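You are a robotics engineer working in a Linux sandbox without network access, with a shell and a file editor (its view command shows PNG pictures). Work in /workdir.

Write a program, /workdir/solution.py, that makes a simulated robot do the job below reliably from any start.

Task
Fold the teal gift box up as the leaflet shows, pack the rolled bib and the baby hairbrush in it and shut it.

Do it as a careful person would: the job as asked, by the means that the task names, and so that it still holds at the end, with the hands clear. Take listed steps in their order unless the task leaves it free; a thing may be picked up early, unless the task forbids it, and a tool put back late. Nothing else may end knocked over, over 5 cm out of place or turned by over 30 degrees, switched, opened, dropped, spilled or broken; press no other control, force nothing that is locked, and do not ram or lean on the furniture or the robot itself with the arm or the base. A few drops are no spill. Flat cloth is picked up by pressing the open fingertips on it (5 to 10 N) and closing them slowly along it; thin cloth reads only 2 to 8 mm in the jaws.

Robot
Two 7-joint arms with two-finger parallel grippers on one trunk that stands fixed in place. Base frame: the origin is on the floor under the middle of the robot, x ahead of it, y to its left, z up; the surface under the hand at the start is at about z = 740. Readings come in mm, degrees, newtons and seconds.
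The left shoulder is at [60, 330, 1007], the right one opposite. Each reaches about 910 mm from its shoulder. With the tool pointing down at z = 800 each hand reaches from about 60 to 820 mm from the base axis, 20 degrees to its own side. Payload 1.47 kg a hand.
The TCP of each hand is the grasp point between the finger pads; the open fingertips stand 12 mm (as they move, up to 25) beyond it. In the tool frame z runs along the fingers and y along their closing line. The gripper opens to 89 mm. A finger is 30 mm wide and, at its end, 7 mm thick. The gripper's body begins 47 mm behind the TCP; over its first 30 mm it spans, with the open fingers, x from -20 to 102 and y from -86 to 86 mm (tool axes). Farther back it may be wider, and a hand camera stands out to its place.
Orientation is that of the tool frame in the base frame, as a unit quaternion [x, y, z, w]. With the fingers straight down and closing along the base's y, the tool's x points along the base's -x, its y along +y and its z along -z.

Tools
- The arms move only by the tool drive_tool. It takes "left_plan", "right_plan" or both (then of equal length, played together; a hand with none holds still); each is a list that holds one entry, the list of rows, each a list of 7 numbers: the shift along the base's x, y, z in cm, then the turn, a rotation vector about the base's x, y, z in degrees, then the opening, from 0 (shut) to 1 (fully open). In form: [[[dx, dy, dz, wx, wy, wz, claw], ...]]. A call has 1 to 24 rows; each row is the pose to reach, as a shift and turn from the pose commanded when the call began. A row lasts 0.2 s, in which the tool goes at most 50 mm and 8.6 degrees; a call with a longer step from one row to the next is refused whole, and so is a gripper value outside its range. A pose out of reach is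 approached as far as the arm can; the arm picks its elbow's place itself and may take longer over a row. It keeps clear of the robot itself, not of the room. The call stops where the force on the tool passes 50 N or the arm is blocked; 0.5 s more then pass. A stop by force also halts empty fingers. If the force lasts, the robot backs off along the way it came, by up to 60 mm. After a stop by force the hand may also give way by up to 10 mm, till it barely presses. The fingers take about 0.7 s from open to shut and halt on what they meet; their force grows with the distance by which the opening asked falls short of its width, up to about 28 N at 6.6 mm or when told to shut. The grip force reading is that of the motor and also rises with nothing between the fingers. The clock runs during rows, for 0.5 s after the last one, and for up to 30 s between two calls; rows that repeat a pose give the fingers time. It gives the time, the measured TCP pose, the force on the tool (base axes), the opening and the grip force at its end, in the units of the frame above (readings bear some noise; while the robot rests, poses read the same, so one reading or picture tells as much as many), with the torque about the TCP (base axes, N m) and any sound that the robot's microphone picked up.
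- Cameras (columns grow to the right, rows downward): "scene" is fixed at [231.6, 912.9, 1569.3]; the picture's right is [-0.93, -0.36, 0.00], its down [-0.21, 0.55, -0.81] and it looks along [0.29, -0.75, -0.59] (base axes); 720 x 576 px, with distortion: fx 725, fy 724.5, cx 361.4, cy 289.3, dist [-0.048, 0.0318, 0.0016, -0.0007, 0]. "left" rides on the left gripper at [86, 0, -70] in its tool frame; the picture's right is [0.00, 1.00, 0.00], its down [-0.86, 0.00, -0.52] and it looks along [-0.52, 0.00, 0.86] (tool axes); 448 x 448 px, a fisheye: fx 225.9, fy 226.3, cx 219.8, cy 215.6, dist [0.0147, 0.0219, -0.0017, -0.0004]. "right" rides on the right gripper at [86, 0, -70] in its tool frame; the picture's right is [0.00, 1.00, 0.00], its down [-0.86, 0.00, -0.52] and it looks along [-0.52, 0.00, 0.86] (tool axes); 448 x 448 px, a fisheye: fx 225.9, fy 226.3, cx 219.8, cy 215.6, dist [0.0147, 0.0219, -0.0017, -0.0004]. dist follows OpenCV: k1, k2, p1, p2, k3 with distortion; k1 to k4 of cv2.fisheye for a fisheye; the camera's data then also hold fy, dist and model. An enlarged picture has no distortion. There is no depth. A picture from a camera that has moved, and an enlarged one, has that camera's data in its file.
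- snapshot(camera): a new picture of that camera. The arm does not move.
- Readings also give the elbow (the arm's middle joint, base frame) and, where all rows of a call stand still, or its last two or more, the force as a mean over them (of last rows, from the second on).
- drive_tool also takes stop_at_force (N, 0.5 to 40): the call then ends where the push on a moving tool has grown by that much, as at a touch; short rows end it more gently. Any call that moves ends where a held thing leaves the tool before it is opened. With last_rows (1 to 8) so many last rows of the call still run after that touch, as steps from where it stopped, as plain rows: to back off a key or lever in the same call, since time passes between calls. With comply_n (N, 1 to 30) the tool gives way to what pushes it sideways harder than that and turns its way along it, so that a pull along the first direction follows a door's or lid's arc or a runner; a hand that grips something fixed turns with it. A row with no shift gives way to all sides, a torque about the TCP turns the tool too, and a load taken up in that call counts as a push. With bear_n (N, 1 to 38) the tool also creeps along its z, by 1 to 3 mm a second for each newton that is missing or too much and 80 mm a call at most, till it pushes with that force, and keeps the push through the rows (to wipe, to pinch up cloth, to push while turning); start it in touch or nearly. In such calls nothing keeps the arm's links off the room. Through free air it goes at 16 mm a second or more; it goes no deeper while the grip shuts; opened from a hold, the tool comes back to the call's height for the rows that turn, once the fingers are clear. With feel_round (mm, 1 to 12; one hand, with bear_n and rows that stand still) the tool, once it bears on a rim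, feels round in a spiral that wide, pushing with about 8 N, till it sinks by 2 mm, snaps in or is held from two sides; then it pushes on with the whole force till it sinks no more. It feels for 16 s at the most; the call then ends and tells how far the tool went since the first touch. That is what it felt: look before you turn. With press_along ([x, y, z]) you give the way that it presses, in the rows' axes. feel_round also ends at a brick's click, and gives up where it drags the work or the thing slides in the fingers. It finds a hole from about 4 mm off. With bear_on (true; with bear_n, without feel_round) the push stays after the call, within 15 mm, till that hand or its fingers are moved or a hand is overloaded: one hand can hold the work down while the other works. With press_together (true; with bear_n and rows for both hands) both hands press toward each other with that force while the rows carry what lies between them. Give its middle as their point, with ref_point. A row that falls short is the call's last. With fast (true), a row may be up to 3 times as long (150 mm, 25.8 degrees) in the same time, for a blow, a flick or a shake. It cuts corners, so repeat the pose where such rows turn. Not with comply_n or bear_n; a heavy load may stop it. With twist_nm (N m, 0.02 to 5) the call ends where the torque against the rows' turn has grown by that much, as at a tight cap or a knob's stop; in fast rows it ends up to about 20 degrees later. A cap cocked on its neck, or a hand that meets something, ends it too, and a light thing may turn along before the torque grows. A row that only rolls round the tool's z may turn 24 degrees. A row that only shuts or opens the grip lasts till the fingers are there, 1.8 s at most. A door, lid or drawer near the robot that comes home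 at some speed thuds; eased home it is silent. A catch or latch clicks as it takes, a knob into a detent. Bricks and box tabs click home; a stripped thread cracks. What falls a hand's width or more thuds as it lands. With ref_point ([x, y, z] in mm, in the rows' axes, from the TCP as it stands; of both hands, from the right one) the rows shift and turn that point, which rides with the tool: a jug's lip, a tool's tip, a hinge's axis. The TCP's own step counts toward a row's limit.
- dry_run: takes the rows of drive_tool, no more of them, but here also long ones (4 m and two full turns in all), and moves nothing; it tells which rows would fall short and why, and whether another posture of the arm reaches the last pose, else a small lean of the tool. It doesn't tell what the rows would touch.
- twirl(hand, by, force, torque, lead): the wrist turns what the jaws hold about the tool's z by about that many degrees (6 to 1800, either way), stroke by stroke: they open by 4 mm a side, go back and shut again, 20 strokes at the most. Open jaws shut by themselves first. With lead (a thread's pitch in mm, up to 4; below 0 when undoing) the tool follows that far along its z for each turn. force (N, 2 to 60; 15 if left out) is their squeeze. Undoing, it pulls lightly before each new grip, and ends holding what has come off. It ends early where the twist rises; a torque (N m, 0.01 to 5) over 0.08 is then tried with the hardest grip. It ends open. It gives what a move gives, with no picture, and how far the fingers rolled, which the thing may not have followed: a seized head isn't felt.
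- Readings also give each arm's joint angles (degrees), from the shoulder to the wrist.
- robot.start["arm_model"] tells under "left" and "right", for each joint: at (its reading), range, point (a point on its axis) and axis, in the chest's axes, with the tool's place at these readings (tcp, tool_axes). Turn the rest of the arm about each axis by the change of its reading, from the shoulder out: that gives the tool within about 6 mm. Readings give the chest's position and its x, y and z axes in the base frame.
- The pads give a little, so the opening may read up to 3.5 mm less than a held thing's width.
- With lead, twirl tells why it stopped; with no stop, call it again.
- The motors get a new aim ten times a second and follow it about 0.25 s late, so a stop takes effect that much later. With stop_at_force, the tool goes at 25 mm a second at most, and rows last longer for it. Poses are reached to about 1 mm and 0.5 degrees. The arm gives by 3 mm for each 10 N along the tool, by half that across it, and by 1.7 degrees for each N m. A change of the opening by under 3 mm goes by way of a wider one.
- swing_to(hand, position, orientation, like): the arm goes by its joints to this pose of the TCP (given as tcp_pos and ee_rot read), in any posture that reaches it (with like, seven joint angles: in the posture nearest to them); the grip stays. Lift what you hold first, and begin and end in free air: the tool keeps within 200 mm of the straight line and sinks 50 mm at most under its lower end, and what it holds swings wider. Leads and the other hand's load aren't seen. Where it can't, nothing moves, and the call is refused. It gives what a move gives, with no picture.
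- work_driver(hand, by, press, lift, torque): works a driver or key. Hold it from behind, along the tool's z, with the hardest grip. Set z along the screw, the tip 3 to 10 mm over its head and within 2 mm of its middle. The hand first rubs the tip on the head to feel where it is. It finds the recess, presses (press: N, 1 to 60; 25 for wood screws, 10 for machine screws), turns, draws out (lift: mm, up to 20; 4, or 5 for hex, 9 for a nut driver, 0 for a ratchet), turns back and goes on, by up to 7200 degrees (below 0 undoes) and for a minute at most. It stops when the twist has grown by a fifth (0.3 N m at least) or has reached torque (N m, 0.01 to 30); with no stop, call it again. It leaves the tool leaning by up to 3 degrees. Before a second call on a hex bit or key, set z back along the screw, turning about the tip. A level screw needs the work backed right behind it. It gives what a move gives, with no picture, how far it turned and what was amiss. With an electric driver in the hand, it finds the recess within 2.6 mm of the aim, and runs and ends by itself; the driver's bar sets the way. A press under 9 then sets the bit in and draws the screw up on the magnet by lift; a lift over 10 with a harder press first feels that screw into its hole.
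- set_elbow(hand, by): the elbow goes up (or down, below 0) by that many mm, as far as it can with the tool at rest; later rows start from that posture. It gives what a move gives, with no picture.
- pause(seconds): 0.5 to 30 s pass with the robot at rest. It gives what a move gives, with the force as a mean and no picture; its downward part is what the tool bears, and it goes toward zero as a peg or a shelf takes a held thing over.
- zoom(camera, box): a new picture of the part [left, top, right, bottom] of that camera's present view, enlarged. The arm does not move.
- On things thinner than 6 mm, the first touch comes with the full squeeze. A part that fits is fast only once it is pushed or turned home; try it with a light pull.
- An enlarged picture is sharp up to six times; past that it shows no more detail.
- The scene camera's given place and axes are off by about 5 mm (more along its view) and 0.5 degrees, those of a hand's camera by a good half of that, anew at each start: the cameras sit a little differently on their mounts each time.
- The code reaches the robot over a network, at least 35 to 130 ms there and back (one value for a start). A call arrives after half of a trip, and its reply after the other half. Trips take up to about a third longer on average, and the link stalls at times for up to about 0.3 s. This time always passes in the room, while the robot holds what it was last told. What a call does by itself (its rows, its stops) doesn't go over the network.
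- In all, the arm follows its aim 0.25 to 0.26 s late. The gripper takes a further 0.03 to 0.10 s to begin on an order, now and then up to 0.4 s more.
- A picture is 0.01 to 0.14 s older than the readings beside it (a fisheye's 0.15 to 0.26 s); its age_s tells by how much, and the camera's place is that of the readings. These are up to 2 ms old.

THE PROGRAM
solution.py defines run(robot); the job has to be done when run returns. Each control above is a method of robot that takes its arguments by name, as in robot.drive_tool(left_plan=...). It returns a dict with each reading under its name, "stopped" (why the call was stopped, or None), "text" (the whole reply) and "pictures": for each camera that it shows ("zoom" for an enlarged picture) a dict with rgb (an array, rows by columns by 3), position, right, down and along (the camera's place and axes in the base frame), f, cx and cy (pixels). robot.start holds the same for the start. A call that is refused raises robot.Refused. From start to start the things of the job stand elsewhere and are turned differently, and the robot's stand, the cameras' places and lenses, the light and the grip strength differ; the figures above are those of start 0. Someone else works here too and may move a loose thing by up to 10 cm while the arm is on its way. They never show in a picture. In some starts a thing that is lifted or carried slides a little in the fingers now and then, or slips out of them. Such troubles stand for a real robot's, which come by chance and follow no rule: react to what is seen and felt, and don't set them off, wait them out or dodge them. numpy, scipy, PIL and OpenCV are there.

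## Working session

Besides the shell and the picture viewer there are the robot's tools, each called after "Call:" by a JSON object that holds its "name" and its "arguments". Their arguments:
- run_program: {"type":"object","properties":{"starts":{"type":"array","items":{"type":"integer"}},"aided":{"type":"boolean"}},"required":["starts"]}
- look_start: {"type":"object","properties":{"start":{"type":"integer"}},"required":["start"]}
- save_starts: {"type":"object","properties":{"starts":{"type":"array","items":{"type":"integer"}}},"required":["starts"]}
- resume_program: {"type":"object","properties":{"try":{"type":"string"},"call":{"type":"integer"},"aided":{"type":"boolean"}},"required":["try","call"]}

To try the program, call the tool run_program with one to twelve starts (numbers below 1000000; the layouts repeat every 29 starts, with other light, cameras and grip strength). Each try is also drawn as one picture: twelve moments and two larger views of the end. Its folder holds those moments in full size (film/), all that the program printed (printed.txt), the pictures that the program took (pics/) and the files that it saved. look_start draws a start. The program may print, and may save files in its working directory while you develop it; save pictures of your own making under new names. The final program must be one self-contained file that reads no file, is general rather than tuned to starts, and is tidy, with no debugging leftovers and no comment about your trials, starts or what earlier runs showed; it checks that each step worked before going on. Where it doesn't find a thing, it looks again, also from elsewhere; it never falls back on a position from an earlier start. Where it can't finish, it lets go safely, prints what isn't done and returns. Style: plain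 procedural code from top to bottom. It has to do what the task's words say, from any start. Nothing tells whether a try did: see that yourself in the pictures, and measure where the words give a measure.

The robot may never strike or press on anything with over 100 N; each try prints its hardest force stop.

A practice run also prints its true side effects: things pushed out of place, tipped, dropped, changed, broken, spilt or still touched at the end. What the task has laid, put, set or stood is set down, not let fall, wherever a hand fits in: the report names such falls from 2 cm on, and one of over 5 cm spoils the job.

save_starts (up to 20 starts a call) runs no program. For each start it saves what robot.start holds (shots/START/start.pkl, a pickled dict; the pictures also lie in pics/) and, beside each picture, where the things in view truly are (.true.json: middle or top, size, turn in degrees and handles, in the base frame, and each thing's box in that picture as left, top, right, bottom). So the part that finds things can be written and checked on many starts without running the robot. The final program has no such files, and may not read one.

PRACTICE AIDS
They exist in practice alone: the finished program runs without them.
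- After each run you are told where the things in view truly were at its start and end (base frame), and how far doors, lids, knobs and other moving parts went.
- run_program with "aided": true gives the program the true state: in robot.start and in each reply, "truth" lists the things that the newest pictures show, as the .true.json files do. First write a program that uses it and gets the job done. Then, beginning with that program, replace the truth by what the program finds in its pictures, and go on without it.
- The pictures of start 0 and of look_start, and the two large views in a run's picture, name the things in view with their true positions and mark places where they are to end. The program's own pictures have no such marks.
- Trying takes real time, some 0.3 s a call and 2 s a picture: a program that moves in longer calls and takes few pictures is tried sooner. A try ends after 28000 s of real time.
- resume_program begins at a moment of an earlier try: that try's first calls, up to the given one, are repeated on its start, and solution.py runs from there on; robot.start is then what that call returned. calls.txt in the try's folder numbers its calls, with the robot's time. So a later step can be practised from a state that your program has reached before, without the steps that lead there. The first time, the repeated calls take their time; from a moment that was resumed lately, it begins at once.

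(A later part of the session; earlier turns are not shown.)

```bash
cd /workdir; cat src/p3.py
```

```text
# ---------------------------------------------------------------- looking over the table

def way_over(hand, target):
    """The poses on the way to target, high enough to pass over the box.
    A wide turn of the wrist goes by way of the camera facing ahead."""
    start = S.aim[hand]
    points = to_base(np.vstack([corners for corners, _ in folded(S.folds).values()] + [panel_points(S.folds)]))
    apart = np.linalg.norm((points[:, None] - np.linspace(start.at, target.at, 20))[..., :2], axis=2)
    height = points[apart.min(1) < 110, 2].max(initial=S.table) + 36
    way = [lifted(end, max(0, height - end.at[2])) for end in (start, target)]
    if (target.turn * start.turn.inv()).magnitude() > np.radians(120):
        way.insert(1, base_pose(Z, -Z, X, target.opening)._replace(at=(way[0].at + way[1].at) / 2))
    return [reachable(hand, p) for p in way + [target]]


def travel(targets):
    """Go to poses in the air; a hand that draws back to its own side goes first."""
    def draws_back(hand):
        start, end = (p.at - p.turn.apply(Z * WRIST) for p in (S.aim[hand], targets[hand]))
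        return (end - start)[1] * SIDEWAYS[hand] > 0

    first = [hand for hand in targets if draws_back(hand)]
    for hands in (first, [hand for hand in targets if hand not in first]):
        if hands:
            move({hand: way_over(hand, targets[hand]) for hand in hands}, hold=1, free=True)


def note_things(views):
    for name in LOOKS:
        place, score = find_thing(name, views)
        if score > SURE:
            S.things[name] = place


def search_table(name):
    """Look for a thing from several places all over the table."""
    for x, y, tilt in ((520, 130, 0), (470, 420, 0), (740, 450, 25), (740, 200, 25)):
        travel({hand: base_pose(vec(x, y * SIDEWAYS[hand], S.table + 240), lean(-X, tilt), X)
                for hand in HANDS})
        place, score = find_thing(name, [look(hand) for hand in HANDS])
        if score > SURE:
            S.things[name] = place
            return
    raise Hitch(f"the {name} is nowhere to be seen")


def survey():
    """Find everything. Seeing the blank from opposite sides also shows how the cameras sit."""
    move({hand: S.aim[hand]._replace(at=vec(460, 250 * SIDEWAYS[hand], S.table + 290), opening=0)
          for hand in HANDS}, free=True)
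    views = []
    for x, toward, tilt, roll in ((540, -X, 22, -160), (560, X, 0, 15)):
        for hand in HANDS:
            swing(hand, base_pose(vec(x, 210 * SIDEWAYS[hand], S.table + 260), lean(toward, tilt), toward),
                  [15, 15, 0, 100, 0, 80, roll])
        wait(.5)
        views += [look(hand) for hand in HANDS]
    find_blank(views)
    fit_box(views, calibrate=True)
    if fit_box(views, calibrate=True) < 800 or not box_fits(views):
        S.mounts = {hand: np.zeros(6) for hand in HANDS}
        raise Hitch("the flat blank was not seen clearly")
    S.edge = find_edge(views)
    note_things(views)
    for name in LOOKS:
        if name not in S.things:
            search_table(name)
    S.clutter = find_clutter(views)


def overview():
    """Pictures of the whole box from both hands."""
    x, y, _ = to_base((0, 65, 0))
    travel({hand: base_pose(vec(np.clip(x, 430, 560), y + 130 * sy, S.table + 250), lean(Y * sy, 12), Y * sy)
            for hand, sy in SIDEWAYS.items()})
    return [look(hand) for hand in HANDS]


# ---------------------------------------------------------------- carrying the bib and the brush

def grasp_pose(name, hand, place):
    """The open hand round a thing, and by how much it has to lean to reach there."""
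    offset, thickness = GRIPS[name]
    axis = vec(cos(place[2]), sin(place[2]), 0)
    spot = vec(*place[:2], S.table) + axis * offset
    axis *= np.sign(axis @ (spot - shoulder(hand)))
    leans = grid(np.arange(0, 46, 3), spread(24, 3))
    for ahead, aside in sorted(leans, key=lambda a: a[0] + 2.5 * abs(a[1])):
        along = unit(-Z + axis * tan(ahead) + np.cross(Z, axis) * tan(aside))
        if reach_short(hand, spot - along * WRIST) < 0:
            tip = spot + Z * (1.5 + 15 * sin(ahead) + (thickness / 2 + 7) * abs(sin(aside)))
            return base_pose(tip, along, axis, thickness)._replace(opening=thickness + 24), ahead + abs(aside)
    raise Hitch(f"the {name} lies out of reach")


def nearer_hand(place):
    return min(HANDS, key=lambda hand: reach_short(hand, vec(*place[:2], 0)))


def hover_over(name):
    """Bring the nearer hand over a thing and look till it is right above it."""
    for _ in range(5):
        hand = nearer_hand(S.things[name])
        aside = SIDEWAYS[other(hand)]
        y = aside * max(300, aside * S.things[name][1] + 320, aside * S.place[1] + 280)
        travel({other(hand): base_pose(vec(500, y, S.table + 240), lean(Y * aside, 12), Y * aside),
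                hand: lifted(grasp_pose(name, hand, S.things[name])[0], HOVER)})
        place, score = find_thing(name, [look(hand)], S.things[name])
        if score < SURE:
            search_table(name)
            continue
        off, S.things[name] = np.linalg.norm(place[:2] - S.things[name][:2]), place
        if off < 15:
            return hand
    raise Hitch(f"the {name} could not be made out")


def pick(name):
    """Take hold of a thing where it lies; gives the hand."""
    hand = hover_over(name)
    for _ in range(3):
        grasp = grasp_pose(name, hand, S.things[name])[0]
        travel({hand: lifted(grasp, 70)})
        place, score = find_thing(name, [look(hand)], S.things[name])
        if score < SURE:
            raise Hitch(f"the {name} is no longer under the hand")
        off, S.things[name] = np.linalg.norm(place[:2] - S.things[name][:2]), place
        if off < 8:
            break
    floor = 3 * (gap(vec(*place)[None], S.place[None], BLANK_AREA)[0, 0] < 0)
    grasp = lifted(grasp_pose(name, hand, place)[0], floor)
    if move({hand: [lifted(grasp, 60), grasp]}, step=15, stop_at_force=8):
        if measured(hand).at[2] > grasp.at[2] + 5:
            raise Hitch(f"a finger met something beside the {name}")
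    move({hand: S.aim[hand]._replace(opening=0)}, hold=3)
    if not .55 < width(hand) / GRIPS[name][1] < 1.35:
        move({hand: grasp}, hold=2)
        raise Hitch(f"the {name} is not between the fingers")
    S.held = SimpleNamespace(name=name, hand=hand, origin=S.aim[hand], floor=floor)
    return hand


def set_down(target):
    """Lower the held thing onto target and let go. False if something is in its way."""
    hand, name = S.held.hand, S.held.name
    move({hand: way_over(hand, lifted(target, CARRY))}, step=35, free=True)
    if move({hand: lifted(target, -1)}, step=15, stop_at_force=6):
        if measured(hand).at[2] > target.at[2] + 20:
            return False
    S.held = None
    move({hand: S.aim[hand]._replace(opening=GRIPS[name][1] + 16)}, hold=3, free=True)
    move({hand: reachable(hand, lifted(S.aim[hand], HOVER))}, hold=1, free=True)
    return True


def carry(name, goal, floor=0):
    """Move a thing to a goal (x, y, heading of its long axis either way) and look at it there."""
    hand = pick(name)
    place, grasp = S.things[name], S.held.origin
    axis = vec(cos(place[2]), sin(place[2]), 0)
    ahead = vec(cos(goal[2]), sin(goal[2]), 0) @ (vec(*goal[:2], 0) - shoulder(hand))
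    change = goal[2] - place[2] + 180 * (ahead * (axis @ grasp.turn.apply(X)) < 0)
    turn = Rotation.from_rotvec(Z * change, degrees=True)
    at = vec(*goal[:2], floor - S.held.floor) + turn.apply(grasp.at - vec(*place[:2], 0))
    target = Pose(at, turn * grasp.turn, 0)
    move({hand: lifted(grasp, 12)}, step=6)
    move({hand: lifted(grasp, CARRY)}, step=20)
    if width(hand) < .5 * GRIPS[name][1]:
        raise Hitch(f"the {name} slipped out")
    if not set_down(target):
        raise Hitch(f"the {name} met something on its way down")
    S.things[name] = vec(*goal[:2], place[2] + change)
    place, score = find_thing(name, [look(hand)], S.things[name])
    if score < SURE:
        raise Hitch(f"the {name} is not where it was put")
    S.things[name] = place


def free_spot(name, box_places):
    """A clear place near the thing, in easy reach and away from the box at all these places."""
    start = S.things[name]
    spots = grid(np.arange(300, 740, 20), start[1] + spread(300, 20), [0, -45, 45])
    outlines = placed(rim(72, 45, 0, squareness=.3), spots, 1)
    points = outlines.reshape(-1, 3)
    room = np.minimum(gap(points, box_places, WORK_AREA).min(0), past_edge(points))
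    for place in [place for thing, place in S.things.items() if thing != name]:
        room = np.minimum(room, gap(points, place[None], THING_AREA)[0])
    room = np.minimum(room.reshape(len(spots), -1).min(1), gap(S.clutter, spots, THING_AREA).min(1, initial=99) - 15)
    far = reach_short(nearer_hand(start), spots) + 20
    cost = (np.linalg.norm(spots[:, :2] - start[:2], axis=1) + abs(spots[:, 2]) / 3
            + 3 * np.maximum(0, 20 - room) + 1000 * ((room < 0) | (far > 0)))
    if cost.min() > 1000:
        raise Hitch(f"there is no free spot for the {name}")
    return spots[np.argmin(cost)]


def bring_near(name):
    """Move a thing that only a leaning hand reaches to where an upright one can take it."""
    if grasp_pose(name, nearer_hand(S.things[name]), S.things[name])[1] > 15:
        carry(name, free_spot(name, S.place[None]))


# ---------------------------------------------------------------- a place to work

def way_to(places):
    """The places that the blank passes when it is slid to these."""
    return [S.place + (places - S.place) * t for t in (.25, .5, .75, 1)]


def in_the_way(points, places):
    """How deep points lie in the blank's way to each place, or in the fingers' way there."""
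    gaps = [gap(points, passed, BLANK_AREA) for passed in way_to(places)[:-1]] + [gap(points, places, WORK_AREA)]
    return np.maximum(0, 6 - np.min(gaps, 0).min(1, initial=99))


def awkwardness(places, margin):
    """By how many mm each place fails to suit the folding, with a margin for error."""
    wrists = {S.F: [(172, -93, 0), (135, -213, 0), (0, -205, 0), (0, 85, 0)],
              S.L: [(135, 213, 0), (160, 308, 0), (0, 435, 0), (0, 10, 0)]}
    faults = [reach_short(hand, placed(spots, places, S.side)) for hand, spots in wrists.items()]
    lifted_edges = past_edge(placed([(-149.5, -6, 0), (-137, 215, 0)], places, S.side))
    faults.append(np.minimum(lifted_edges + 8, 16 - lifted_edges))
    faults.append(-past_edge(placed([(-80, -130, 0), (-80, 270, 0)], places, S.side)))
    faults.append(2 * abs(places[:, 2:]) - 32)
    return np.maximum(0, np.hstack(faults) + margin).sum(1)


def choose_place():
    """Where to fold the box, and the things that have to make way for it."""
    places = np.r_[S.place[None], grid(np.arange(400, 640, 6), spread(230, 10), spread(12, 4))]
    stays = np.arange(len(places)) == 0
    cost = (30 * awkwardness(places, np.where(stays, 0, 7)[:, None]) + 3 * abs(places[:, 2])
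            + np.maximum(0, 460 - places[:, 0]) + 80 * ~stays
            + np.linalg.norm((places - S.place) * (1, 1, 3), axis=1) / 2)
    best = np.argsort(cost)[:1500]
    places, cost = places[best], cost[best]
    near = gap(S.clutter, places[::50], WORK_AREA).min(0) < 100
    cost += 25 * in_the_way(S.clutter[near], places)
    blocking = {name: in_the_way(placed(rim(68, 23, 0, squareness=.3), place[None], 1)[0], places)
                + in_the_way(placed(rim(74, 29, 0, squareness=.3), place[None], 1)[0], places) * ~stays[best]
                for name, place in S.things.items()}
    choice = np.argmin(cost + 150 * sum(depth > 0 for depth in blocking.values()))
    return places[choice], [name for name, depth in blocking.items() if depth[choice] > 0]


def slide_blank(goal, push=12):
    """Slide the flat blank to goal under a fingertip of each hand."""
    count = int(np.linalg.norm((goal - S.place) * (1, 1, 5)) / 6) + 3
    way = S.place + (goal - S.place) * np.linspace(0, 1, count)[:, None]
    spots = {}
    for hand, end, ys in ((S.F, -158, (-100, -30)), (S.L, 285, (225, 160, 100))):
        options = np.r_[[(0, end, 3)], grid([0, 65, -65], ys, [3])]
        faults = np.maximum(20 - past_edge(placed(options, way, S.side)),
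                            reach_short(hand, placed(options + 93 * outward(hand), way, S.side))).max(0)
        merit = abs(options[:, 1]) - abs(options[:, 0]) / 3 - 50 * np.maximum(0, faults)
        spots[hand] = options[np.argmax(merit)]

    def touching(hand):
        return finger(spots[hand], outward(hand), 20)

    travel({hand: lifted(touching(hand), 80) for hand in HANDS})
    see_box([look(hand) for hand in HANDS])
    if np.linalg.norm(S.place - way[0]) > 10:
        return
    move({hand: lifted(touching(hand), 5) for hand in HANDS}, free=True)
    move({hand: [touching(hand), loaded(hand, touching(hand), Z * push)] for hand in HANDS}, step=5)
    paths = {hand: [] for hand in HANDS}
    for place in way[1:]:
        before = {hand: touching(hand).at for hand in HANDS}
        S.place = place
        for hand in HANDS:
            heading = unit(touching(hand).at - before[hand] + 1e-6) @ box_axes(place)
            paths[hand].append(loaded(hand, touching(hand), push * (Z - .37 * heading)))
    move({hand: paths[hand] + [loaded(hand, touching(hand), Z * push)] for hand in HANDS})
    move({hand: [touching(hand), lifted(touching(hand), 70)] for hand in HANDS}, free=True)


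def arrange():
    """Bring the blank to where both hands can work all round it."""
    for _ in range(7):
        views = overview()
        see_box(views)
        note_things(views)
        goal, blocking = choose_place()
        if blocking:
            carry(blocking[0], free_spot(blocking[0], np.vstack([S.place] + way_to(goal))))
        elif np.allclose(goal, S.place):
            for name in LOOKS:
                bring_near(name)
            S.bench = goal
            return
        else:
            slide_blank(goal)
    raise Hitch("the blank does not stay in a good place")


# ---------------------------------------------------------------- pinning the card

def lookout(hand, y):
    """The pose from which a hand looks down on the box while the other one works at y."""
    return pose(vec(0, y, 220) + outward(hand) * 75, lean(outward(hand), 12), outward(hand))


def inspect(*moved):
    """Look at the pinned box with the free hand."""
    hand = other(S.pin.hand)
    travel({hand: lookout(hand, S.pin.point[1])})
    see_box([look(hand)], *moved)


def pinning(load=(0, 0, 0)):
    return loaded(S.pin.hand, S.pin.pose, vec(*load) + Z * S.pin.push)


def unpin():
    if S.pin:
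        hand, target, S.pin = S.pin.hand, S.pin.pose, None
        move({hand: [target, lifted(target, 80)]}, step=20, free=True)


def pin(hand, point, push=25):
    """Press the card onto the table at a point, unless that hand does so already."""
    if S.pin and (S.pin.hand, S.pin.point) == (hand, point):
        return
    unpin()
    S.pin = SimpleNamespace(hand=hand, point=point, push=push, pose=None)
    travel({other(hand): lookout(other(hand), point[1]),
            hand: lifted(finger(point, outward(hand)), 110 - point[2])})
    inspect()
    if np.linalg.norm(S.place - S.bench) > 30 and (S.locked or "wall top" not in S.folds):
        S.pin = None
        if S.locked:
            turn_box(0)
        else:
            arrange()
        return pin(hand, point, push)
    target = finger(point, outward(hand))
    move({hand: [lifted(target, 70 - point[2] / 2), lifted(target, 5)]}, free=True)
    S.pin.pose = target
    move({hand: [target, pinning()]}, step=6, hold=1)
    inspect()
    if np.linalg.norm(finger(point, outward(hand)).at - S.pin.pose.at) > 8 or force(hand)[2] < push / 2:
        raise Hitch("the finger does not pin the card where it should")
```

```bash
cd /workdir; cat src/p4.py
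```

```text
# ---------------------------------------------------------------- folding

def edge_at(angle, length):
    """Where a panel's lower outer corner is, out from its hinge and above the table."""
    return vec(length * cos(angle) + 1.5 * sin(angle), 1.5 + length * sin(angle) - 1.5 * cos(angle))


def lift_edge(hand, at, out, length, torque, end, springy=16, push=16, rise=0):
    """Start a flat panel's fold: a finger pushes on its cut edge toward the hinge and climbs,
    so that friction takes the edge along. at(out, up) gives the finger's pose. The wall on
    which the panel hangs may rise with it by an angle."""
    holder, touch, trim = S.pin.hand, length + 6, 0

    def leaning(n):
        return {hand: loaded(hand, at(touch - trim, 0), Z * 2 + out * n), holder: pinning(-out * n * .7)}

    move({hand: [at(touch + 9, 90), at(touch + 9, 3)]}, free=True)
    for _ in range(3):
        move({hand: [at(touch + 7, 1), at(touch + 6, 0), loaded(hand, at(touch + 5, 0), Z * 2),
                     loaded(hand, at(touch + 2, 0), Z * 2 + out), leaning(2)[hand]], holder: pinning()})
        move(leaning(push * .6), step=2, hold=2)
        trim += np.clip((push * .6 - force(hand) @ out) / 1.4, -4, 4)
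        move(leaning(push), step=2, hold=2)
        reached = 0
        for angles in ([0, 1, 2, 4, 6, 9, 12, 16, 20, 25, 30], np.linspace(30, end, 7)[1:]):
            paths = {hand: [], holder: []}
            for angle in angles:
                wall = np.interp(angle, [24, 42], [0, rise])
                effort = push * (1 - wall / 33)
                slant = wall + angle - np.degrees(np.arcsin(torque * min(1, angle / springy) / effort / length))
                load = effort * (out * cos(slant) + Z * sin(slant))
                u, z = edge_at(wall + angle, length) + 53 * vec(cos(wall) - 1, sin(wall)) - (0, .6 * wall)
                paths[hand].append(loaded(hand, at(u + 6 - trim - sin(angle), z), load))
                paths[holder].append(pinning(-out * (load @ out) * .7))
            move(paths, hold=2)
            if force(hand) @ unit(load) < 4:
                break
            reached = angles[-1]
        move({hand: [at(touch - trim + 8, z - 5), at(touch - trim + 16, 4)], holder: pinning()},
             step=15, free=True)
        if reached:
            return


def fold_panel(name, y, length, torque, end, dwell, enough):
    """Crease a panel that lies flat by bending it to end, so that it springs back to enough."""
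    hand, out = other(S.pin.hand), PANELS[name].outward
    hinge = vec(PANELS[name].hinge[0], y, 0)

    def at(u, z):
        if name == "flap":
            return pose(hinge + out * (u + 9) + Z * z, -Z, out)
        return finger(hinge + out * u + Z * z, outward(hand), 20)

    def pushing(angle):
        u, z = edge_at(angle, np.interp(angle, [80, 110], [length, length - 11]))
        load = out / max(z, 18) if angle < 60 else (out * sin(angle) - Z * cos(angle)) / np.hypot(u, z)
        return loaded(hand, at(u + np.interp(angle, [60, 85], [12, 6]),
                               max(3, z - np.interp(angle, [60, 85, 110], [15, 11, 0]))), load * torque)

    if S.folds.get(name, 0) < 14:
        lift_edge(hand, at, out, length, torque, 48)
    else:
        move({hand: [at(length + 22, 90), at(length + 22, 4)]}, free=True)
    move({hand: [pushing(15)] * 3 + [pushing(angle) for angle in (22, 30, 37, 44, 52, 60)]}, hold=2)
    move({hand: [pushing(angle) for angle in (*range(70, end - 5, 10), end - 4, end)]}, hold=2)
    wait(dwell)
    clear = max(24, edge_at(end * .45, length)[0] + 14)
    move({hand: [pushing(angle) for angle in range(end - 20, min(90, end - 45), -15)]
          + [at(clear, 47), at(clear, 100)]}, free=True)
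    inspect(name)
    if S.folds[name] < enough:
        raise Hitch(f"the {name} stays at only {S.folds[name]:.0f} degrees")


def fold_side(sx):
    pin(S.L, (0, 6, 3))
    fold_panel(END[sx] + " side", -6, 53, 170, 148, 7, 70)


def fold_wing(sx):
    pin(S.F, (0, 200, 3), 22)
    fold_panel(END[sx] + " wing", 215, 45, 150, 162, 3, 80)


def fold_flap():
    """The flap is creased only lightly: its spring against the front wall keeps the lid shut."""
    pin(S.F, (0, 200, 3), 22)
    fold_panel("flap", 272.5, 45, 200, 102, 3, 42)


def sweep_ear(hand, sx, start, end, dwell):
    """Turn an ear of a standing side inward with a finger, from the angle start to end."""
    out = outward(hand)

    def at(angle, clearance=0, up=0):
        along, behind = out * cos(angle) - X * sx * sin(angle), out * sin(angle) + X * sx * cos(angle)
        radius = np.interp(angle, [20, 45, 90, 145], [49, 44, 41, 36])
        half_finger = max(15 * abs(behind[1]) + 6 * abs(behind[0]), 7 * abs(behind[1]) + 13 * abs(behind[0]))
        return finger(X * sx * 98 + out * 73.4 + along * radius + behind * (1.5 + half_finger + clearance)
                      + Z * (up + np.interp(angle, [-20, 45, 90], [4, 10, 12])), out, 20)

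    move({hand: [at(start, 14, 70), at(start, 14)]}, free=True)
    angles = (-20, -10, 0, 10, 20, 30, 45, 60, 75, 90, 105, 120, 135, 148, (148 + end) / 2, end)
    move({hand: [at(angle) for angle in angles if angle >= start]}, hold=1)
    wait(dwell)
    move({hand: [at(angle) for angle in (150, 130, 110, 90, 70)] + [at(65, up=70)]}, free=True)


def fold_ear(sx, wall):
    hand = S.F if wall == "front" else S.L
    name = f"{END[sx]} {wall} ear"
    pin(other(hand), (0, 6 if wall == "front" else -6, 3))
    sweep_ear(hand, sx, -20, 148, 2)
    S.folds[name] = 80
    inspect(name)
    if S.folds[name] < 45 or S.folds[END[sx] + " side"] < 68:
        raise Hitch(f"the {name} still stands out")
    S.folds[name] = 80


def curl_inner_wall():
    """Crease the top of the front wall while that still lies flat; standing, it has no room for it.
    Of the two hinges there, the inner one takes the crease if the wall rises a little with them."""
    pin(S.L, (0, 35, 3))
    hand, torque = S.F, 225

    def at(u, z):
        return pose((0, -85.5 - u, z), -Z, -Y)

    def chain(wall, top, length=50):
        bend = wall + top - min(top / 2, 20)
        return (53 * vec(cos(wall), sin(wall)) + 7 * vec(cos(bend), sin(bend)) + edge_at(wall + top, length))

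    def on_edge(wall, top):
        u, z = chain(wall, top)
        return loaded(hand, at(u + 6, max(2, z - 14)), -Y * torque / max(z, 35) * min(1, top / 30))

    def on_face(wall, top):
        u, z = chain(wall, top, 36)
        return loaded(hand, at(u + 6, z), -(Y * sin(wall + top) + Z * cos(wall + top)) * torque / 43)

    if S.folds.get("wall top", 0) < 12:
        lift_edge(hand, lambda u, z: at(u + 56.5, z), -Y, 53.5, torque, 54, 28, 14, 13)
    else:
        move({hand: [at(132, 90), at(132, 4)]}, free=True)
    move({hand: [on_edge(0, 12), on_edge(2, 22), on_edge(6, 32), on_edge(10, 42)], S.L: pinning(Y * 3)},
         step=6, hold=1)
    move({hand: [on_edge(10, 55), on_edge(10, 68), on_face(10, 80)]}, step=6, hold=1)
    move({hand: [on_face(8, 95), on_face(5, 110), on_face(0, 125)], S.L: pinning()}, step=6, hold=1)
    move({hand: [on_face(0, top) for top in (140, 155, 165)]}, step=6, hold=1)
    wait(6)
    move({hand: [on_face(0, top) for top in (145, 125, 105, 85)] + [at(85, 50), at(85, 95)]}, free=True)
    S.folds["inner wall"] = 6
    inspect("wall top")
    if S.folds["wall top"] < 66:
        raise Hitch("the inner wall does not stand up")


def straighten_side(sx):
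    def at(x, z):
        return pose((sx * (x + 15), -50, z), -Z, X)

    move({S.F: [pose((0, -120, 100), -Z, X), at(118, 90), at(118, 38), at(104, 38)]}, free=True)
    move({S.F: at(96.5, 38)}, step=3, hold=2)
    move({S.F: [at(118, 38), at(118, 90)]}, free=True)


def astride(y, z, opening, tilt):
    """The open front hand with its outer fingertip at y, z."""
    return pose(vec(0, y, z) + opening / 2 * vec(0, cos(tilt), sin(tilt)), lean(-Y, tilt), X, opening)


def stand_front_up():
    """Lift the front wall by the inner wall, then push it upright with the outer finger."""
    def holding(angle, opening, up=0):
        along = lean(Y, angle / 2)
        return pose(vec(0, -76.5 - 53 * cos(angle), 1.5 + 53 * sin(angle)) - along * (32 + up), along, X, opening)

    def pushing(angle, opening=88):
        tilt = np.interp(angle, [20, 60], [15, 30])
        radius, drop = np.interp(angle, [15, 60], [53, 42]), np.interp(angle, [15, 60], [11, 0])
        y = -76.5 - radius * cos(angle) - 1.5 * sin(angle) + drop * tan(tilt) / 2
        return loaded(S.F, astride(y, 1.5 + radius * sin(angle) - drop, opening, tilt),
                      -4 * (Y * sin(angle) + Z * cos(angle)))

    travel({S.F: pose((0, -130, 170), -Z, X)})
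    start = min(55, S.folds.get("front wall", 0) - 15)
    if start < 10:
        for sx in END:
            straighten_side(sx)
        move({S.F: [holding(0, 50, 50), holding(0, 50)]})
        move({S.F: holding(0, 0)}, hold=4)
        move({S.F: [holding(angle, 0) for angle in (4, 10, 18, 26, 34, 40)]}, hold=3)
        move({S.F: [holding(30, 0), holding(20, 0)]})
        move({S.F: astride(-155, 40, 88, 5)}, step=8)
        move({S.F: astride(-138, 4, 88, 15)}, step=10)
    else:
        move({S.F: [lifted(pushing(start), 70), pushing(start)]}, step=20)
    move({S.F: [pushing(angle) for angle in (15, 22, 30, 38, 46, 54, 62, 68, 74) if angle > start]},
         step=8, hold=1)
    move({S.F: [pushing(78, opening) for opening in (75, 60, 48)]}, step=8, hold=2)


def roll_inner_wall():
    """Turn the inner wall down with the inner finger and pinch it flat; True if that worked.
    Its tabs scrape over the floor, so the hand pulls as well, and rocks to ease the friction."""
    for stage in ((-85, 36, 46, 25), (-84, 32, 44, 21), (-83, 27, 42, 16), (-81, 21, 37, 9), (-80, 14, 31, 0)):
        move({S.F: loaded(S.F, astride(*stage), Z * 4)}, step=4, turn_step=3, hold=1)
        if np.linalg.norm(force(S.F)) > 30:
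            return False
    move({S.F: astride(-82, 6, 30, -2)}, step=4, hold=1)
    move({S.F: S.aim[S.F]._replace(opening=0)}, hold=3)
    for tilt in (-2, 7) * 5:
        pinch = astride(-78, 6, max(9, width(S.F) - 4), tilt)._replace(opening=0)
        move({S.F: loaded(S.F, pinch, Y * 18 - Z * 3), S.L: pinning(Z * 6 - Y * 12)},
             step=5, turn_step=3, hold=2)
        if width(S.F) < 12:
            break
    move({S.F: astride(-78, 6, width(S.F), 0)._replace(opening=0), S.L: pinning()}, step=5, hold=2)
    return width(S.F) < 12


def lock_front():
    """Stand the front wall up and roll the inner wall over the ears till its tabs click into the slots."""
    pin(S.L, (0, 35, 3))
    move({S.L: pinning()}, hold=1, bear_n=S.pin.push - 2, bear_on=True, press_along=[0, 0, -1])
    stand_front_up()
    flat = roll_inner_wall()
    move({S.F: lifted(S.aim[S.F], 2)._replace(opening=45)}, hold=2)
    move({S.F: lifted(S.aim[S.F], 75)}, free=True)
    if flat and S.clicks < 2:
        seat = finger((0, -75, 56), -Y, 0)
        travel({S.F: lifted(seat, 25)})
        move({S.F: [seat, loaded(S.F, seat, Z * 15)]}, step=5, hold=3)
        move({S.F: [seat, lifted(seat, 25)]}, step=15, free=True)
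    S.folds.update({"front wall": 90, "wall top": 85, "inner wall": 95 if flat else 40})
    inspect("front wall")
    if not (flat and S.clicks and S.folds["front wall"] > 62):
        raise Hitch("the tabs did not click into their slots")
    S.folds.update({name: 89.5 for name in S.folds if "side" in name or "front" in name})
    S.locked = True


# ---------------------------------------------------------------- packing and shutting

def packed(name):
    """Whether a thing lies flat in the box, clear of where the wings and the flap come down."""
    half_length, half_width = {"bib": (65, 23), "brush": (67, 18)}[name]
    outline = to_box(placed(rim(half_length, half_width, 0, squareness=.5), S.things[name][None], 1)[0])
    return np.all(abs(outline[:, :2] - (0, 2)) < (81, 56))


def turn_box(angle):
    """Take the box by its front wall and turn it on the table. With the leaning lid toward
    the robot, the things go in low over the sides instead of high over the lid."""
    def gripping(opening, up=0):
        return pose((0, -73, 34 + up), -Z, X, opening)

    goal = S.bench + (0, 0, angle * S.side)
    unpin()
    see_box(overview())
    travel({S.L: base_pose(vec(500, goal[1] + 280 * S.side, S.table + 240), -Z, Y * S.side),
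            S.F: gripping(32, 45)})
    if move({S.F: gripping(32)}, step=15, stop_at_force=6):
        raise Hitch("a finger came down on the box")
    move({S.F: gripping(0)}, hold=3)
    if not 5 < width(S.F) < 16:
        raise Hitch("the front wall is not between the fingers")
    way = []
    for place in np.linspace(S.place, goal, 20)[1:]:
        S.place = place
        way.append(gripping(0))
    move({S.F: way}, hold=1)
    move({S.F: gripping(32)}, hold=2)
    move({S.F: gripping(32, 45)}, free=True)
    see_box(overview())
    if np.linalg.norm(S.place - goal) > 15:
        raise Hitch("the box did not follow the hand")


def pack(name, y):
    see_box(overview())
    hover_over(name)
    bring_near(name)
    carry(name, vec(*to_base((0, y, 0))[:2], S.place[2]), 3)
    see_box(overview())
    if not packed(name):
        raise Hitch(f"the {name} does not lie well in the box")


def brace_front():
    """Lay the finger's slanting end on the front wall's outer edge: it holds the box down and back."""
    pin(S.F, (0, -78, 50), 18)


def pushing_lid(angle, deeper=0):
    """A finger on the lid's outside, with the lid at this angle from upright."""
    tilt, radius = np.interp(angle, [30, 66], [25, 0]), np.interp(angle, [0, 40], [95, 52])
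    normal, lid = Y * cos(angle) + Z * sin(angle), Z * cos(angle) - Y * sin(angle)
    if angle >= 0:
        spot = vec(0, 76.5, 54.5) + lid * radius
    elif angle >= -25:
        spot = vec(0, 76.5, 1.5) + lid * np.interp(angle, [-25, 0], [174, 53 + radius])
    else:
        spot = vec(0, 76.5, 1.5) + lid * 196 + lean(Y, tilt) * 22
    tip = spot + normal * (1.5 - deeper) + (Y * cos(tilt) - Z * sin(tilt)) * 15
    return loaded(S.L, pose(tip, lean(Y, tilt), Y), normal * 200 / radius * (angle > 0))


def push_lid(*angles, step):
    move({S.L: [pushing_lid(angle) for angle in angles]}, step=step, hold=1)
    if np.linalg.norm(force(S.L)) > 20:
        raise Hitch("the lid is jammed")


def stand_lid_up():
    """Get behind the leaning lid and push it upright, and the back wall with it."""
    angles = [angle for angle in range(-80, 1, 10) if angle > S.folds["back wall"] - 112]
    behind = pushing_lid(angles[0])
    travel({S.L: behind._replace(at=behind.at + box_axes(S.place) @ Y * 35)})
    push_lid(*angles, step=20)


def haul_lid():
    """Lift the lid off the table by a wing, which creases the back wall's foot."""
    def holding(angle, opening, up=0):
        along = lean(Y, 22 - .7 * angle)
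        lid, inward = Y * cos(angle) + Z * sin(angle), Z * cos(angle) - Y * sin(angle)
        return pose(vec(-91, 76.5, 1.5) + lid * 140 + inward * 20 - along * up, along, Y, opening)

    move({S.L: [holding(0, 45, 80), holding(0, 45)]})
    move({S.L: holding(0, 0)}, hold=4)
    if width(S.L) < 1.5:
        raise Hitch("the wing is not between the fingers")
    move({S.L: [holding(angle, 0) for angle in np.linspace(0, 62, 12)[1:]]}, hold=2)
    wait(4)
    move({S.L: holding(62, 45)}, hold=2)
    move({S.L: [holding(62, 45, 50), finger((0, 250, 230), Y)]}, free=True)
    S.folds["back wall"] = 18
    see_box([look(S.L)], "back wall")
    if S.folds["back wall"] < 9:
        raise Hitch("the lid fell back onto the table")


def raise_back():
    """Turn the back ears well in and fold the back wall up against them. Let go, it leans back."""
    brace_front()
    if S.folds.get("back wall", 0) < 9:
        for sx in END:
            sweep_ear(S.L, sx, 60, 164, 3)
            S.folds[END[sx] + " back ear"] = 95
        haul_lid()
    stand_lid_up()
    wait(3)
    move({S.L: [pushing_lid(angle) for angle in range(-10, -61, -10)]
          + [finger((0, 320, 80), Y), finger((0, 300, 230), Y)]}, step=25, free=True)
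    S.folds["back wall"] = 38
    inspect("back wall", "lid")
    if S.folds["back wall"] < 22:
        raise Hitch("the back wall has not taken its crease")


def lid_gap():
    """Look by how many degrees the lid falls short of being shut."""
    def cost(state):
        return misfit(views, state) - (state["back wall"] + state["lid"]) / 4

    unpin()
    views = overview()
    states = [{"back wall": wall, "lid": lid, "flap": np.interp(wall + lid, [145, 155, 180], [60, 112, 88])}
              for wall in (*range(30, 81, 10), 89) for lid in (*range(0, 81, 10), 85, 91)]
    S.folds.update(min(states, key=cost))
    fit_box(views, ["back wall", "lid", "flap"])
    S.folds.update(min(states, key=cost))
    return 180 - S.folds["back wall"] - S.folds["lid"]


def tuck_lid():
    """One hand pushes the lid over while the other backs the box and tucks the flap in."""
    def tucking(y, z, tilt=15):
        return pose(vec(0, y, z) - (Y * cos(tilt) + Z * sin(tilt)) * 15, lean(-Y, tilt), -Y)

    brace_front()
    stand_lid_up()
    push_lid(10, 20, 30, 40, 48, step=20)
    brace, S.pin = S.pin.pose, None
    move({S.F: [brace, lifted(brace, 3), tucking(-96, 52, 25)]}, step=8, hold=1)
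    move({S.F: [tucking(-94, 42, 25), tucking(-79, 35, 25)]}, step=5)
    push_lid(53, 58, 62, 66, step=8)
    move({S.F: [tucking(-105, 60, 20), tucking(-102, 76)]}, step=20)
    for y, z in ((-90, 73), (-82, 70), (-74, 68), (-64, 67)):
        move({S.F: loaded(S.F, tucking(y, z), -Y * 3)}, step=4, hold=1)
    for angle, y in ((70, -64), (74, -64), (78, -64), (81, -66), (84, -69)):
        move({S.F: loaded(S.F, tucking(y, 67), -Y * 3)})
        push_lid(angle, step=2)
    move({S.F: [tucking(-110, 75), tucking(-105, 40, 25), tucking(-79, 35, 25)]}, step=12)


def shut_lid():
    if lid_gap() > 25:
        tuck_lid()
    else:
        see_box([look(hand) for hand in HANDS])
        travel({S.L: lifted(pushing_lid(66), 25)})
    push_lid(84, 87, 90, step=2)
    move({S.L: lifted(S.aim[S.L], -np.clip(1.5 * (fingertip(S.L)[2] - 55.5), 0, 6))}, step=2)
    wait(5)
    move({S.L: [pushing_lid(90, -6), pushing_lid(90, -60)]}, step=8, free=True)
    wait(3)
    if lid_gap() > 7:
        raise Hitch("the lid stands open")


# ---------------------------------------------------------------- the job

def back_off():
    """Put down what is held, let go of the card and lift both hands clear."""
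    if S.pin and pins(S.pin.hand) and force(S.pin.hand)[2] > 8:
        move({S.pin.hand: S.pin.pose}, step=8)
    S.pin = None
    slipped = S.held and width(S.held.hand) < .5 * GRIPS[S.held.name][1] and S.held.hand
    if slipped:
        S.things[S.held.name][:2] = measured(slipped).at[:2]
        S.held = None
    if S.held:
        hand, origin = S.held.hand, S.held.origin
        move({hand: lifted(S.aim[hand], origin.at[2] + CARRY - S.aim[hand].at[2])})
        set_down(origin)
    for hand in HANDS:
        if S.aim[hand].opening < width(hand) - 1.5:
            move({hand: measured(hand)._replace(opening=width(hand) + 16)}, hold=3)
    for hand in sorted(HANDS, key=lambda hand: -measured(hand).at[2]):
        up = lifted(measured(hand), max(0, S.table + 250 - measured(hand).at[2]))
        aside = np.clip(200 - up.at[1] * SIDEWAYS[hand], 0, 90) * SIDEWAYS[hand]
        move({hand: [reachable(hand, p) for p in (up, up._replace(at=up.at + Y * aside))]}, step=25, free=True)
    if slipped:
        note_things([look(slipped)])


def attempt(what, step, arguments):
    for _ in range(6):
        try:
            step(*arguments)
            return True
        except (Hitch, S.robot.Refused) as hitch:
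            print(f"Could not {what}: {hitch}")
        for _ in range(3):
            try:
                back_off()
                break
            except (Hitch, S.robot.Refused) as hitch:
                print(f"While backing off: {hitch}")
    return False


STEPS = [
    ("find the blank, the bib and the hairbrush", survey),
    ("bring the blank and the things within reach", arrange),
    ("fold the far side up", fold_side, 1),
    ("fold the near side up", fold_side, -1),
    ("turn the far front ear in", fold_ear, 1, "front"),
    ("turn the near front ear in", fold_ear, -1, "front"),
    ("turn the far back ear in", fold_ear, 1, "back"),
    ("turn the near back ear in", fold_ear, -1, "back"),
    ("crease the top of the front wall", curl_inner_wall),
    ("fold the front wall up and lock it", lock_front),
    ("fold the lid's flap", fold_flap),
    ("fold the lid's far wing", fold_wing, 1),
    ("fold the lid's near wing", fold_wing, -1),
    ("fold the back wall up", raise_back),
    ("turn the lid out of the way", turn_box, 90),
    ("pack the bib", pack, "bib", 28),
    ("pack the hairbrush", pack, "brush", -26),
    ("turn the box back", turn_box, 0),
    ("shut the lid", shut_lid)]


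def run(robot):
    begin(robot)
    for number, (what, step, *arguments) in enumerate(STEPS):
        if not attempt(what, step, arguments):
            print("Not done: " + "; ".join(entry[0] for entry in STEPS[number:]))
            return
    print("The box is folded, packed and shut.")
```

```bash
cd /workdir; cat src/hook.py; sed -n 92,116p src/p2.py; cat rs.py; cat lg.sh
```

```text
import builtins, pickle, sys, traceback, base64
np.set_printoptions(precision=1, suppress=True, linewidth=200)
def vlog(*a):
    with open('verbose.txt','a') as f: builtins.print(*a,file=f)
def log(*a):
    vlog(*a)
    with open('log.txt','a') as f: builtins.print(*a,file=f)
def print(*a): log('#',*a)
TR={}
def truth():
    for t in S.last.get('truth',[]) or []: TR[t['name'].replace('teal gift box ','')]=t
    return TR
def short(k): return k if k=='lid' else ''.join(w[0] for w in k.split())
def tname(k):
    n,f=('left','right') if S.side>0 else ('right','left')
    return k.replace('near',n).replace('far',f).replace('wing','lid wing').replace('flap','lid flap')
def tstate():
    T=truth();b=T.get('teal gift box')
    if not b: return ''
    return '|box %.0f %.0f %.0f y%.1f t%.0f '%(*to_box(b['centre']),(b['yaw']-S.place[2]+90)%180-90,b['tilt'])+' '.join('%s=%.0f'%(short(k),T[tname(k)]['now']) for k in PANELS if tname(k) in T and abs(T[tname(k)].get('now',0))>1.5)
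_drive=drive
def drive(rows,options):
    try: return _drive(rows,options)
    finally:
        for l in S.last['text'].split('\n'):
            if 'reach' in l: log('   !',l[:5],l[-110:])
            elif 'hear' in l: log('   !',l[:130])
            elif ('stopped' in l and 'as was asked' not in l): (vlog if 'left the tool' in l else log)('   !',l[:130])
        if 'blocked' in S.last['text']: vlog(S.last['text'])
        f=sys._getframe(2)
        if f.f_code.co_name in('travel','push_lid'): f=f.f_back
        s='%s:%d t%.0f'%(f.f_code.co_name,f.f_lineno,S.last['time_s'])
        for h in (S.F,S.L):
            s+='|%s %.1f %.1f %.1f F %.0f %.0f %.0f'%('F' if h==S.F else 'L',*fingertip(h),*force(h))+(' w%.1f'%width(h) if width(h)>1 else '')
        if S.held:
            t=truth().get({'bib':'rolled bib','brush':'baby hairbrush'}[S.held.name])
            if t: s+='|held %.0f %.0f %.0f t%.0f g%.0f'%(*to_box(t['centre']),t['tilt'],S.last[S.held.hand+'_grip_force'])
        vlog(s,tstate())
        with open('joints.txt','a') as jf: builtins.print(s.split('|')[0],'n',max(map(len,rows.values())),*['%s %s el %s aim-meas %s'%(h[0],np.round(S.last[h+'_joint angles']).astype(int),np.round(S.last[h+'_elbow']).astype(int),S.aim[h].at-measured(h).at) for h in rows],file=jf)
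def look(hand):
    r=S.robot.snapshot(camera=hand);S.last['truth']=r.get('truth',[]);truth()
    S.npic=getattr(S,'npic',0)+1
    return make_view(hand,r['pictures'][hand],S.last)
_fit=fit_box
def fit_box(views,loose=(),calibrate=False):
    n=_fit(views,loose,calibrate);T=truth();b=T.get('teal gift box')
    f=sys._getframe(1)
    while f.f_code.co_name in('see_box','inspect','overview'): f=f.f_back
    s='  see(%s) t%.0f %s n%d mis %s'%(f.f_code.co_name,S.last['time_s'],S.place,n,' '.join('%.0f/%.0f'%tuple(mismatch(v,S.folds)[::2]) for v in views))
    if b: s+=' err %.1f %.1f y%.1f'%(*-to_box(b['centre'])[:2],-((b['yaw']-S.place[2]+90)%180-90))
    log(s,' '.join('%s=%.0f'%(short(k),S.folds[k])+('/%.0f'%T[tname(k)]['now'] if tname(k) in T else '') for k in loose))
    return n
_ft=find_thing
def find_thing(name,views,near=None):
    p,sc=_ft(name,views,near);t=truth().get({'bib':'rolled bib','brush':'baby hairbrush'}[name])
    log('  find',name,p,'%.2f'%sc,*([] if t is None or p is None else ['err',p[:2]-t['centre'][:2],'%.0f'%((p[2]-t['yaw']+90)%180-90)]))
    return p,sc
_lg=lid_gap
def lid_gap():
    g=_lg();log('  lid gap',g,S.folds['back wall'],S.folds['lid'],tstate());return g
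_cp=choose_place
def choose_place():
    r=_cp();log('  choose',*r,'edge',S.edge[0],S.edge[1].round(3),len(S.clutter));return r
_att=attempt
def attempt(what,step,arguments):
    n=[e[0] for e in STEPS].index(what)
    st={k:v for k,v in vars(S).items() if k not in('robot','last')};st['start']={k:S.robot.start[k] for k in('arm_model','chest axes','chest position')}
    st['aim']={h:tuple(p) for h,p in S.aim.items()}
    if S.pin: st['pin']=SimpleNamespace(**{**vars(S.pin),'pose':tuple(S.pin.pose)})
    pickle.dump((S.last['time_s'],st,TR),open('state%d.pkl'%n,'wb'))
    log('==',n,what,'t%.1f'%S.last['time_s'],tstate())
    try: return _att(what,step,arguments)
    except Exception: log(traceback.format_exc());return False
def resume(robot,blob,first,last=99):
    t,st,tr=pickle.loads(base64.b64decode(blob));TR.update(tr)
    S.locked=False;S.robot,S.last=robot,robot.start;robot.start.update(st.pop('start'));vars(S).update(st)
    S.aim={h:Pose(*p) for h,p in S.aim.items()}
    if not hasattr(S,'bench'): S.bench=S.place.copy()
    if S.pin: S.pin.pose=Pose(*S.pin.pose)
    for what,step,*a in STEPS[first:last]:
        if not attempt(what,step,a): break
    log('== end',tstate())
_run=run
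def run(robot):
    _run(robot);log('== end t%.0f'%S.last['time_s'],tstate())
    "brush": [(grid(np.arange(-65, -6, 4), [-5, 0, 5], [10]), "wood", 2),
              (rim(34, 18.5, 7, x=31), "wood", .5),
              (rim(33, 17, 7, x=31), "head", .5),
              (np.r_[grid(31 + spread(25, 5), spread(6, 6), [25]), grid(31 + spread(12, 4), [-12, 12], [25])],
               "tufts", 1.3),
              (np.r_[grid(np.arange(-72, -12, 5), [-14, 14], [8]), grid([-72], spread(8, 2), [8])], "plain", 1),
              (np.r_[grid(np.arange(-80, -12, 5), [-28, 28], [5]), rim(55, 42, 5, x=31)[np.r_[0:12, 24:36]]],
               "bare", 2.2)]}


# ---------------------------------------------------------------- pictures

def ramp(value, low, high):
    return np.clip((value - low) / (high - low), 0, 1)


def camera(view, mount=None):
    """The camera's place and its axes as rows, corrected for how it sits on its mount."""
    mount = S.mounts[view.hand] if mount is None else mount
    return (view.eye + mount[:3] @ view.axes,
            Rotation.from_rotvec(mount[3:], degrees=True).as_matrix() @ view.axes)


def bent(angle, k):
    square = angle * angle
# usage: rs.py run_prefix step [last]  -> writes src/e.py for a resume, prints try & call
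import sys,glob,base64,re,pickle,os
d=glob.glob('/workdir/runs/%s*'%sys.argv[1])[0];n=int(sys.argv[2]);last=int(sys.argv[3]) if len(sys.argv)>3 else 99
b=open(f'{d}/state{n}.pkl','rb').read()
open('/workdir/src/e.py','w').write('def run(robot): resume(robot,%r,%d,%d)\n'%(base64.b64encode(b).decode(),n,last))
t=float(re.search(r'== %d .*? t([\d.]+)'%n,open(d+'/log.txt').read()).group(1))
L=open(d+'/calls.txt').read().split('\n')
print(os.path.basename(d),t,*[l[:70] for l in L if any(abs(float(x)-t)<.45 for x in re.findall(r'\d+\.\d+',l)[:1])],sep='\n')
os.system('/workdir/b.sh')
#!/bin/bash
# lg.sh RUNGLOB : problems only
for d in /workdir/runs/$1*; do echo "### $(basename $d)"; awk '/^==/{h=$0; if($2=="end")print; next} /^#|!|choose|Traceback|Error|lid gap/{ if($0~/heard: click, click/)next; if(h!=""){print substr(h,1,50); h=""} print }' $d/log.txt | sed -E 's/; the commanded pose is now the measured one//; s/the commanded pose is now the me.*//' | cut -c1-170; done
```

```bash
cd /workdir; ls tmp | head -50; ls pics | head
```

```text
a.py
m0.png
m1.py
m12.png
m2.py
m24.png
m3.py
m4.py
m5.py
m6.py
m7.py
mock
t1.py
t2.py
t3.py
t4.py
t5.py
t6.py
t7.py
things.pkl
v.py
```

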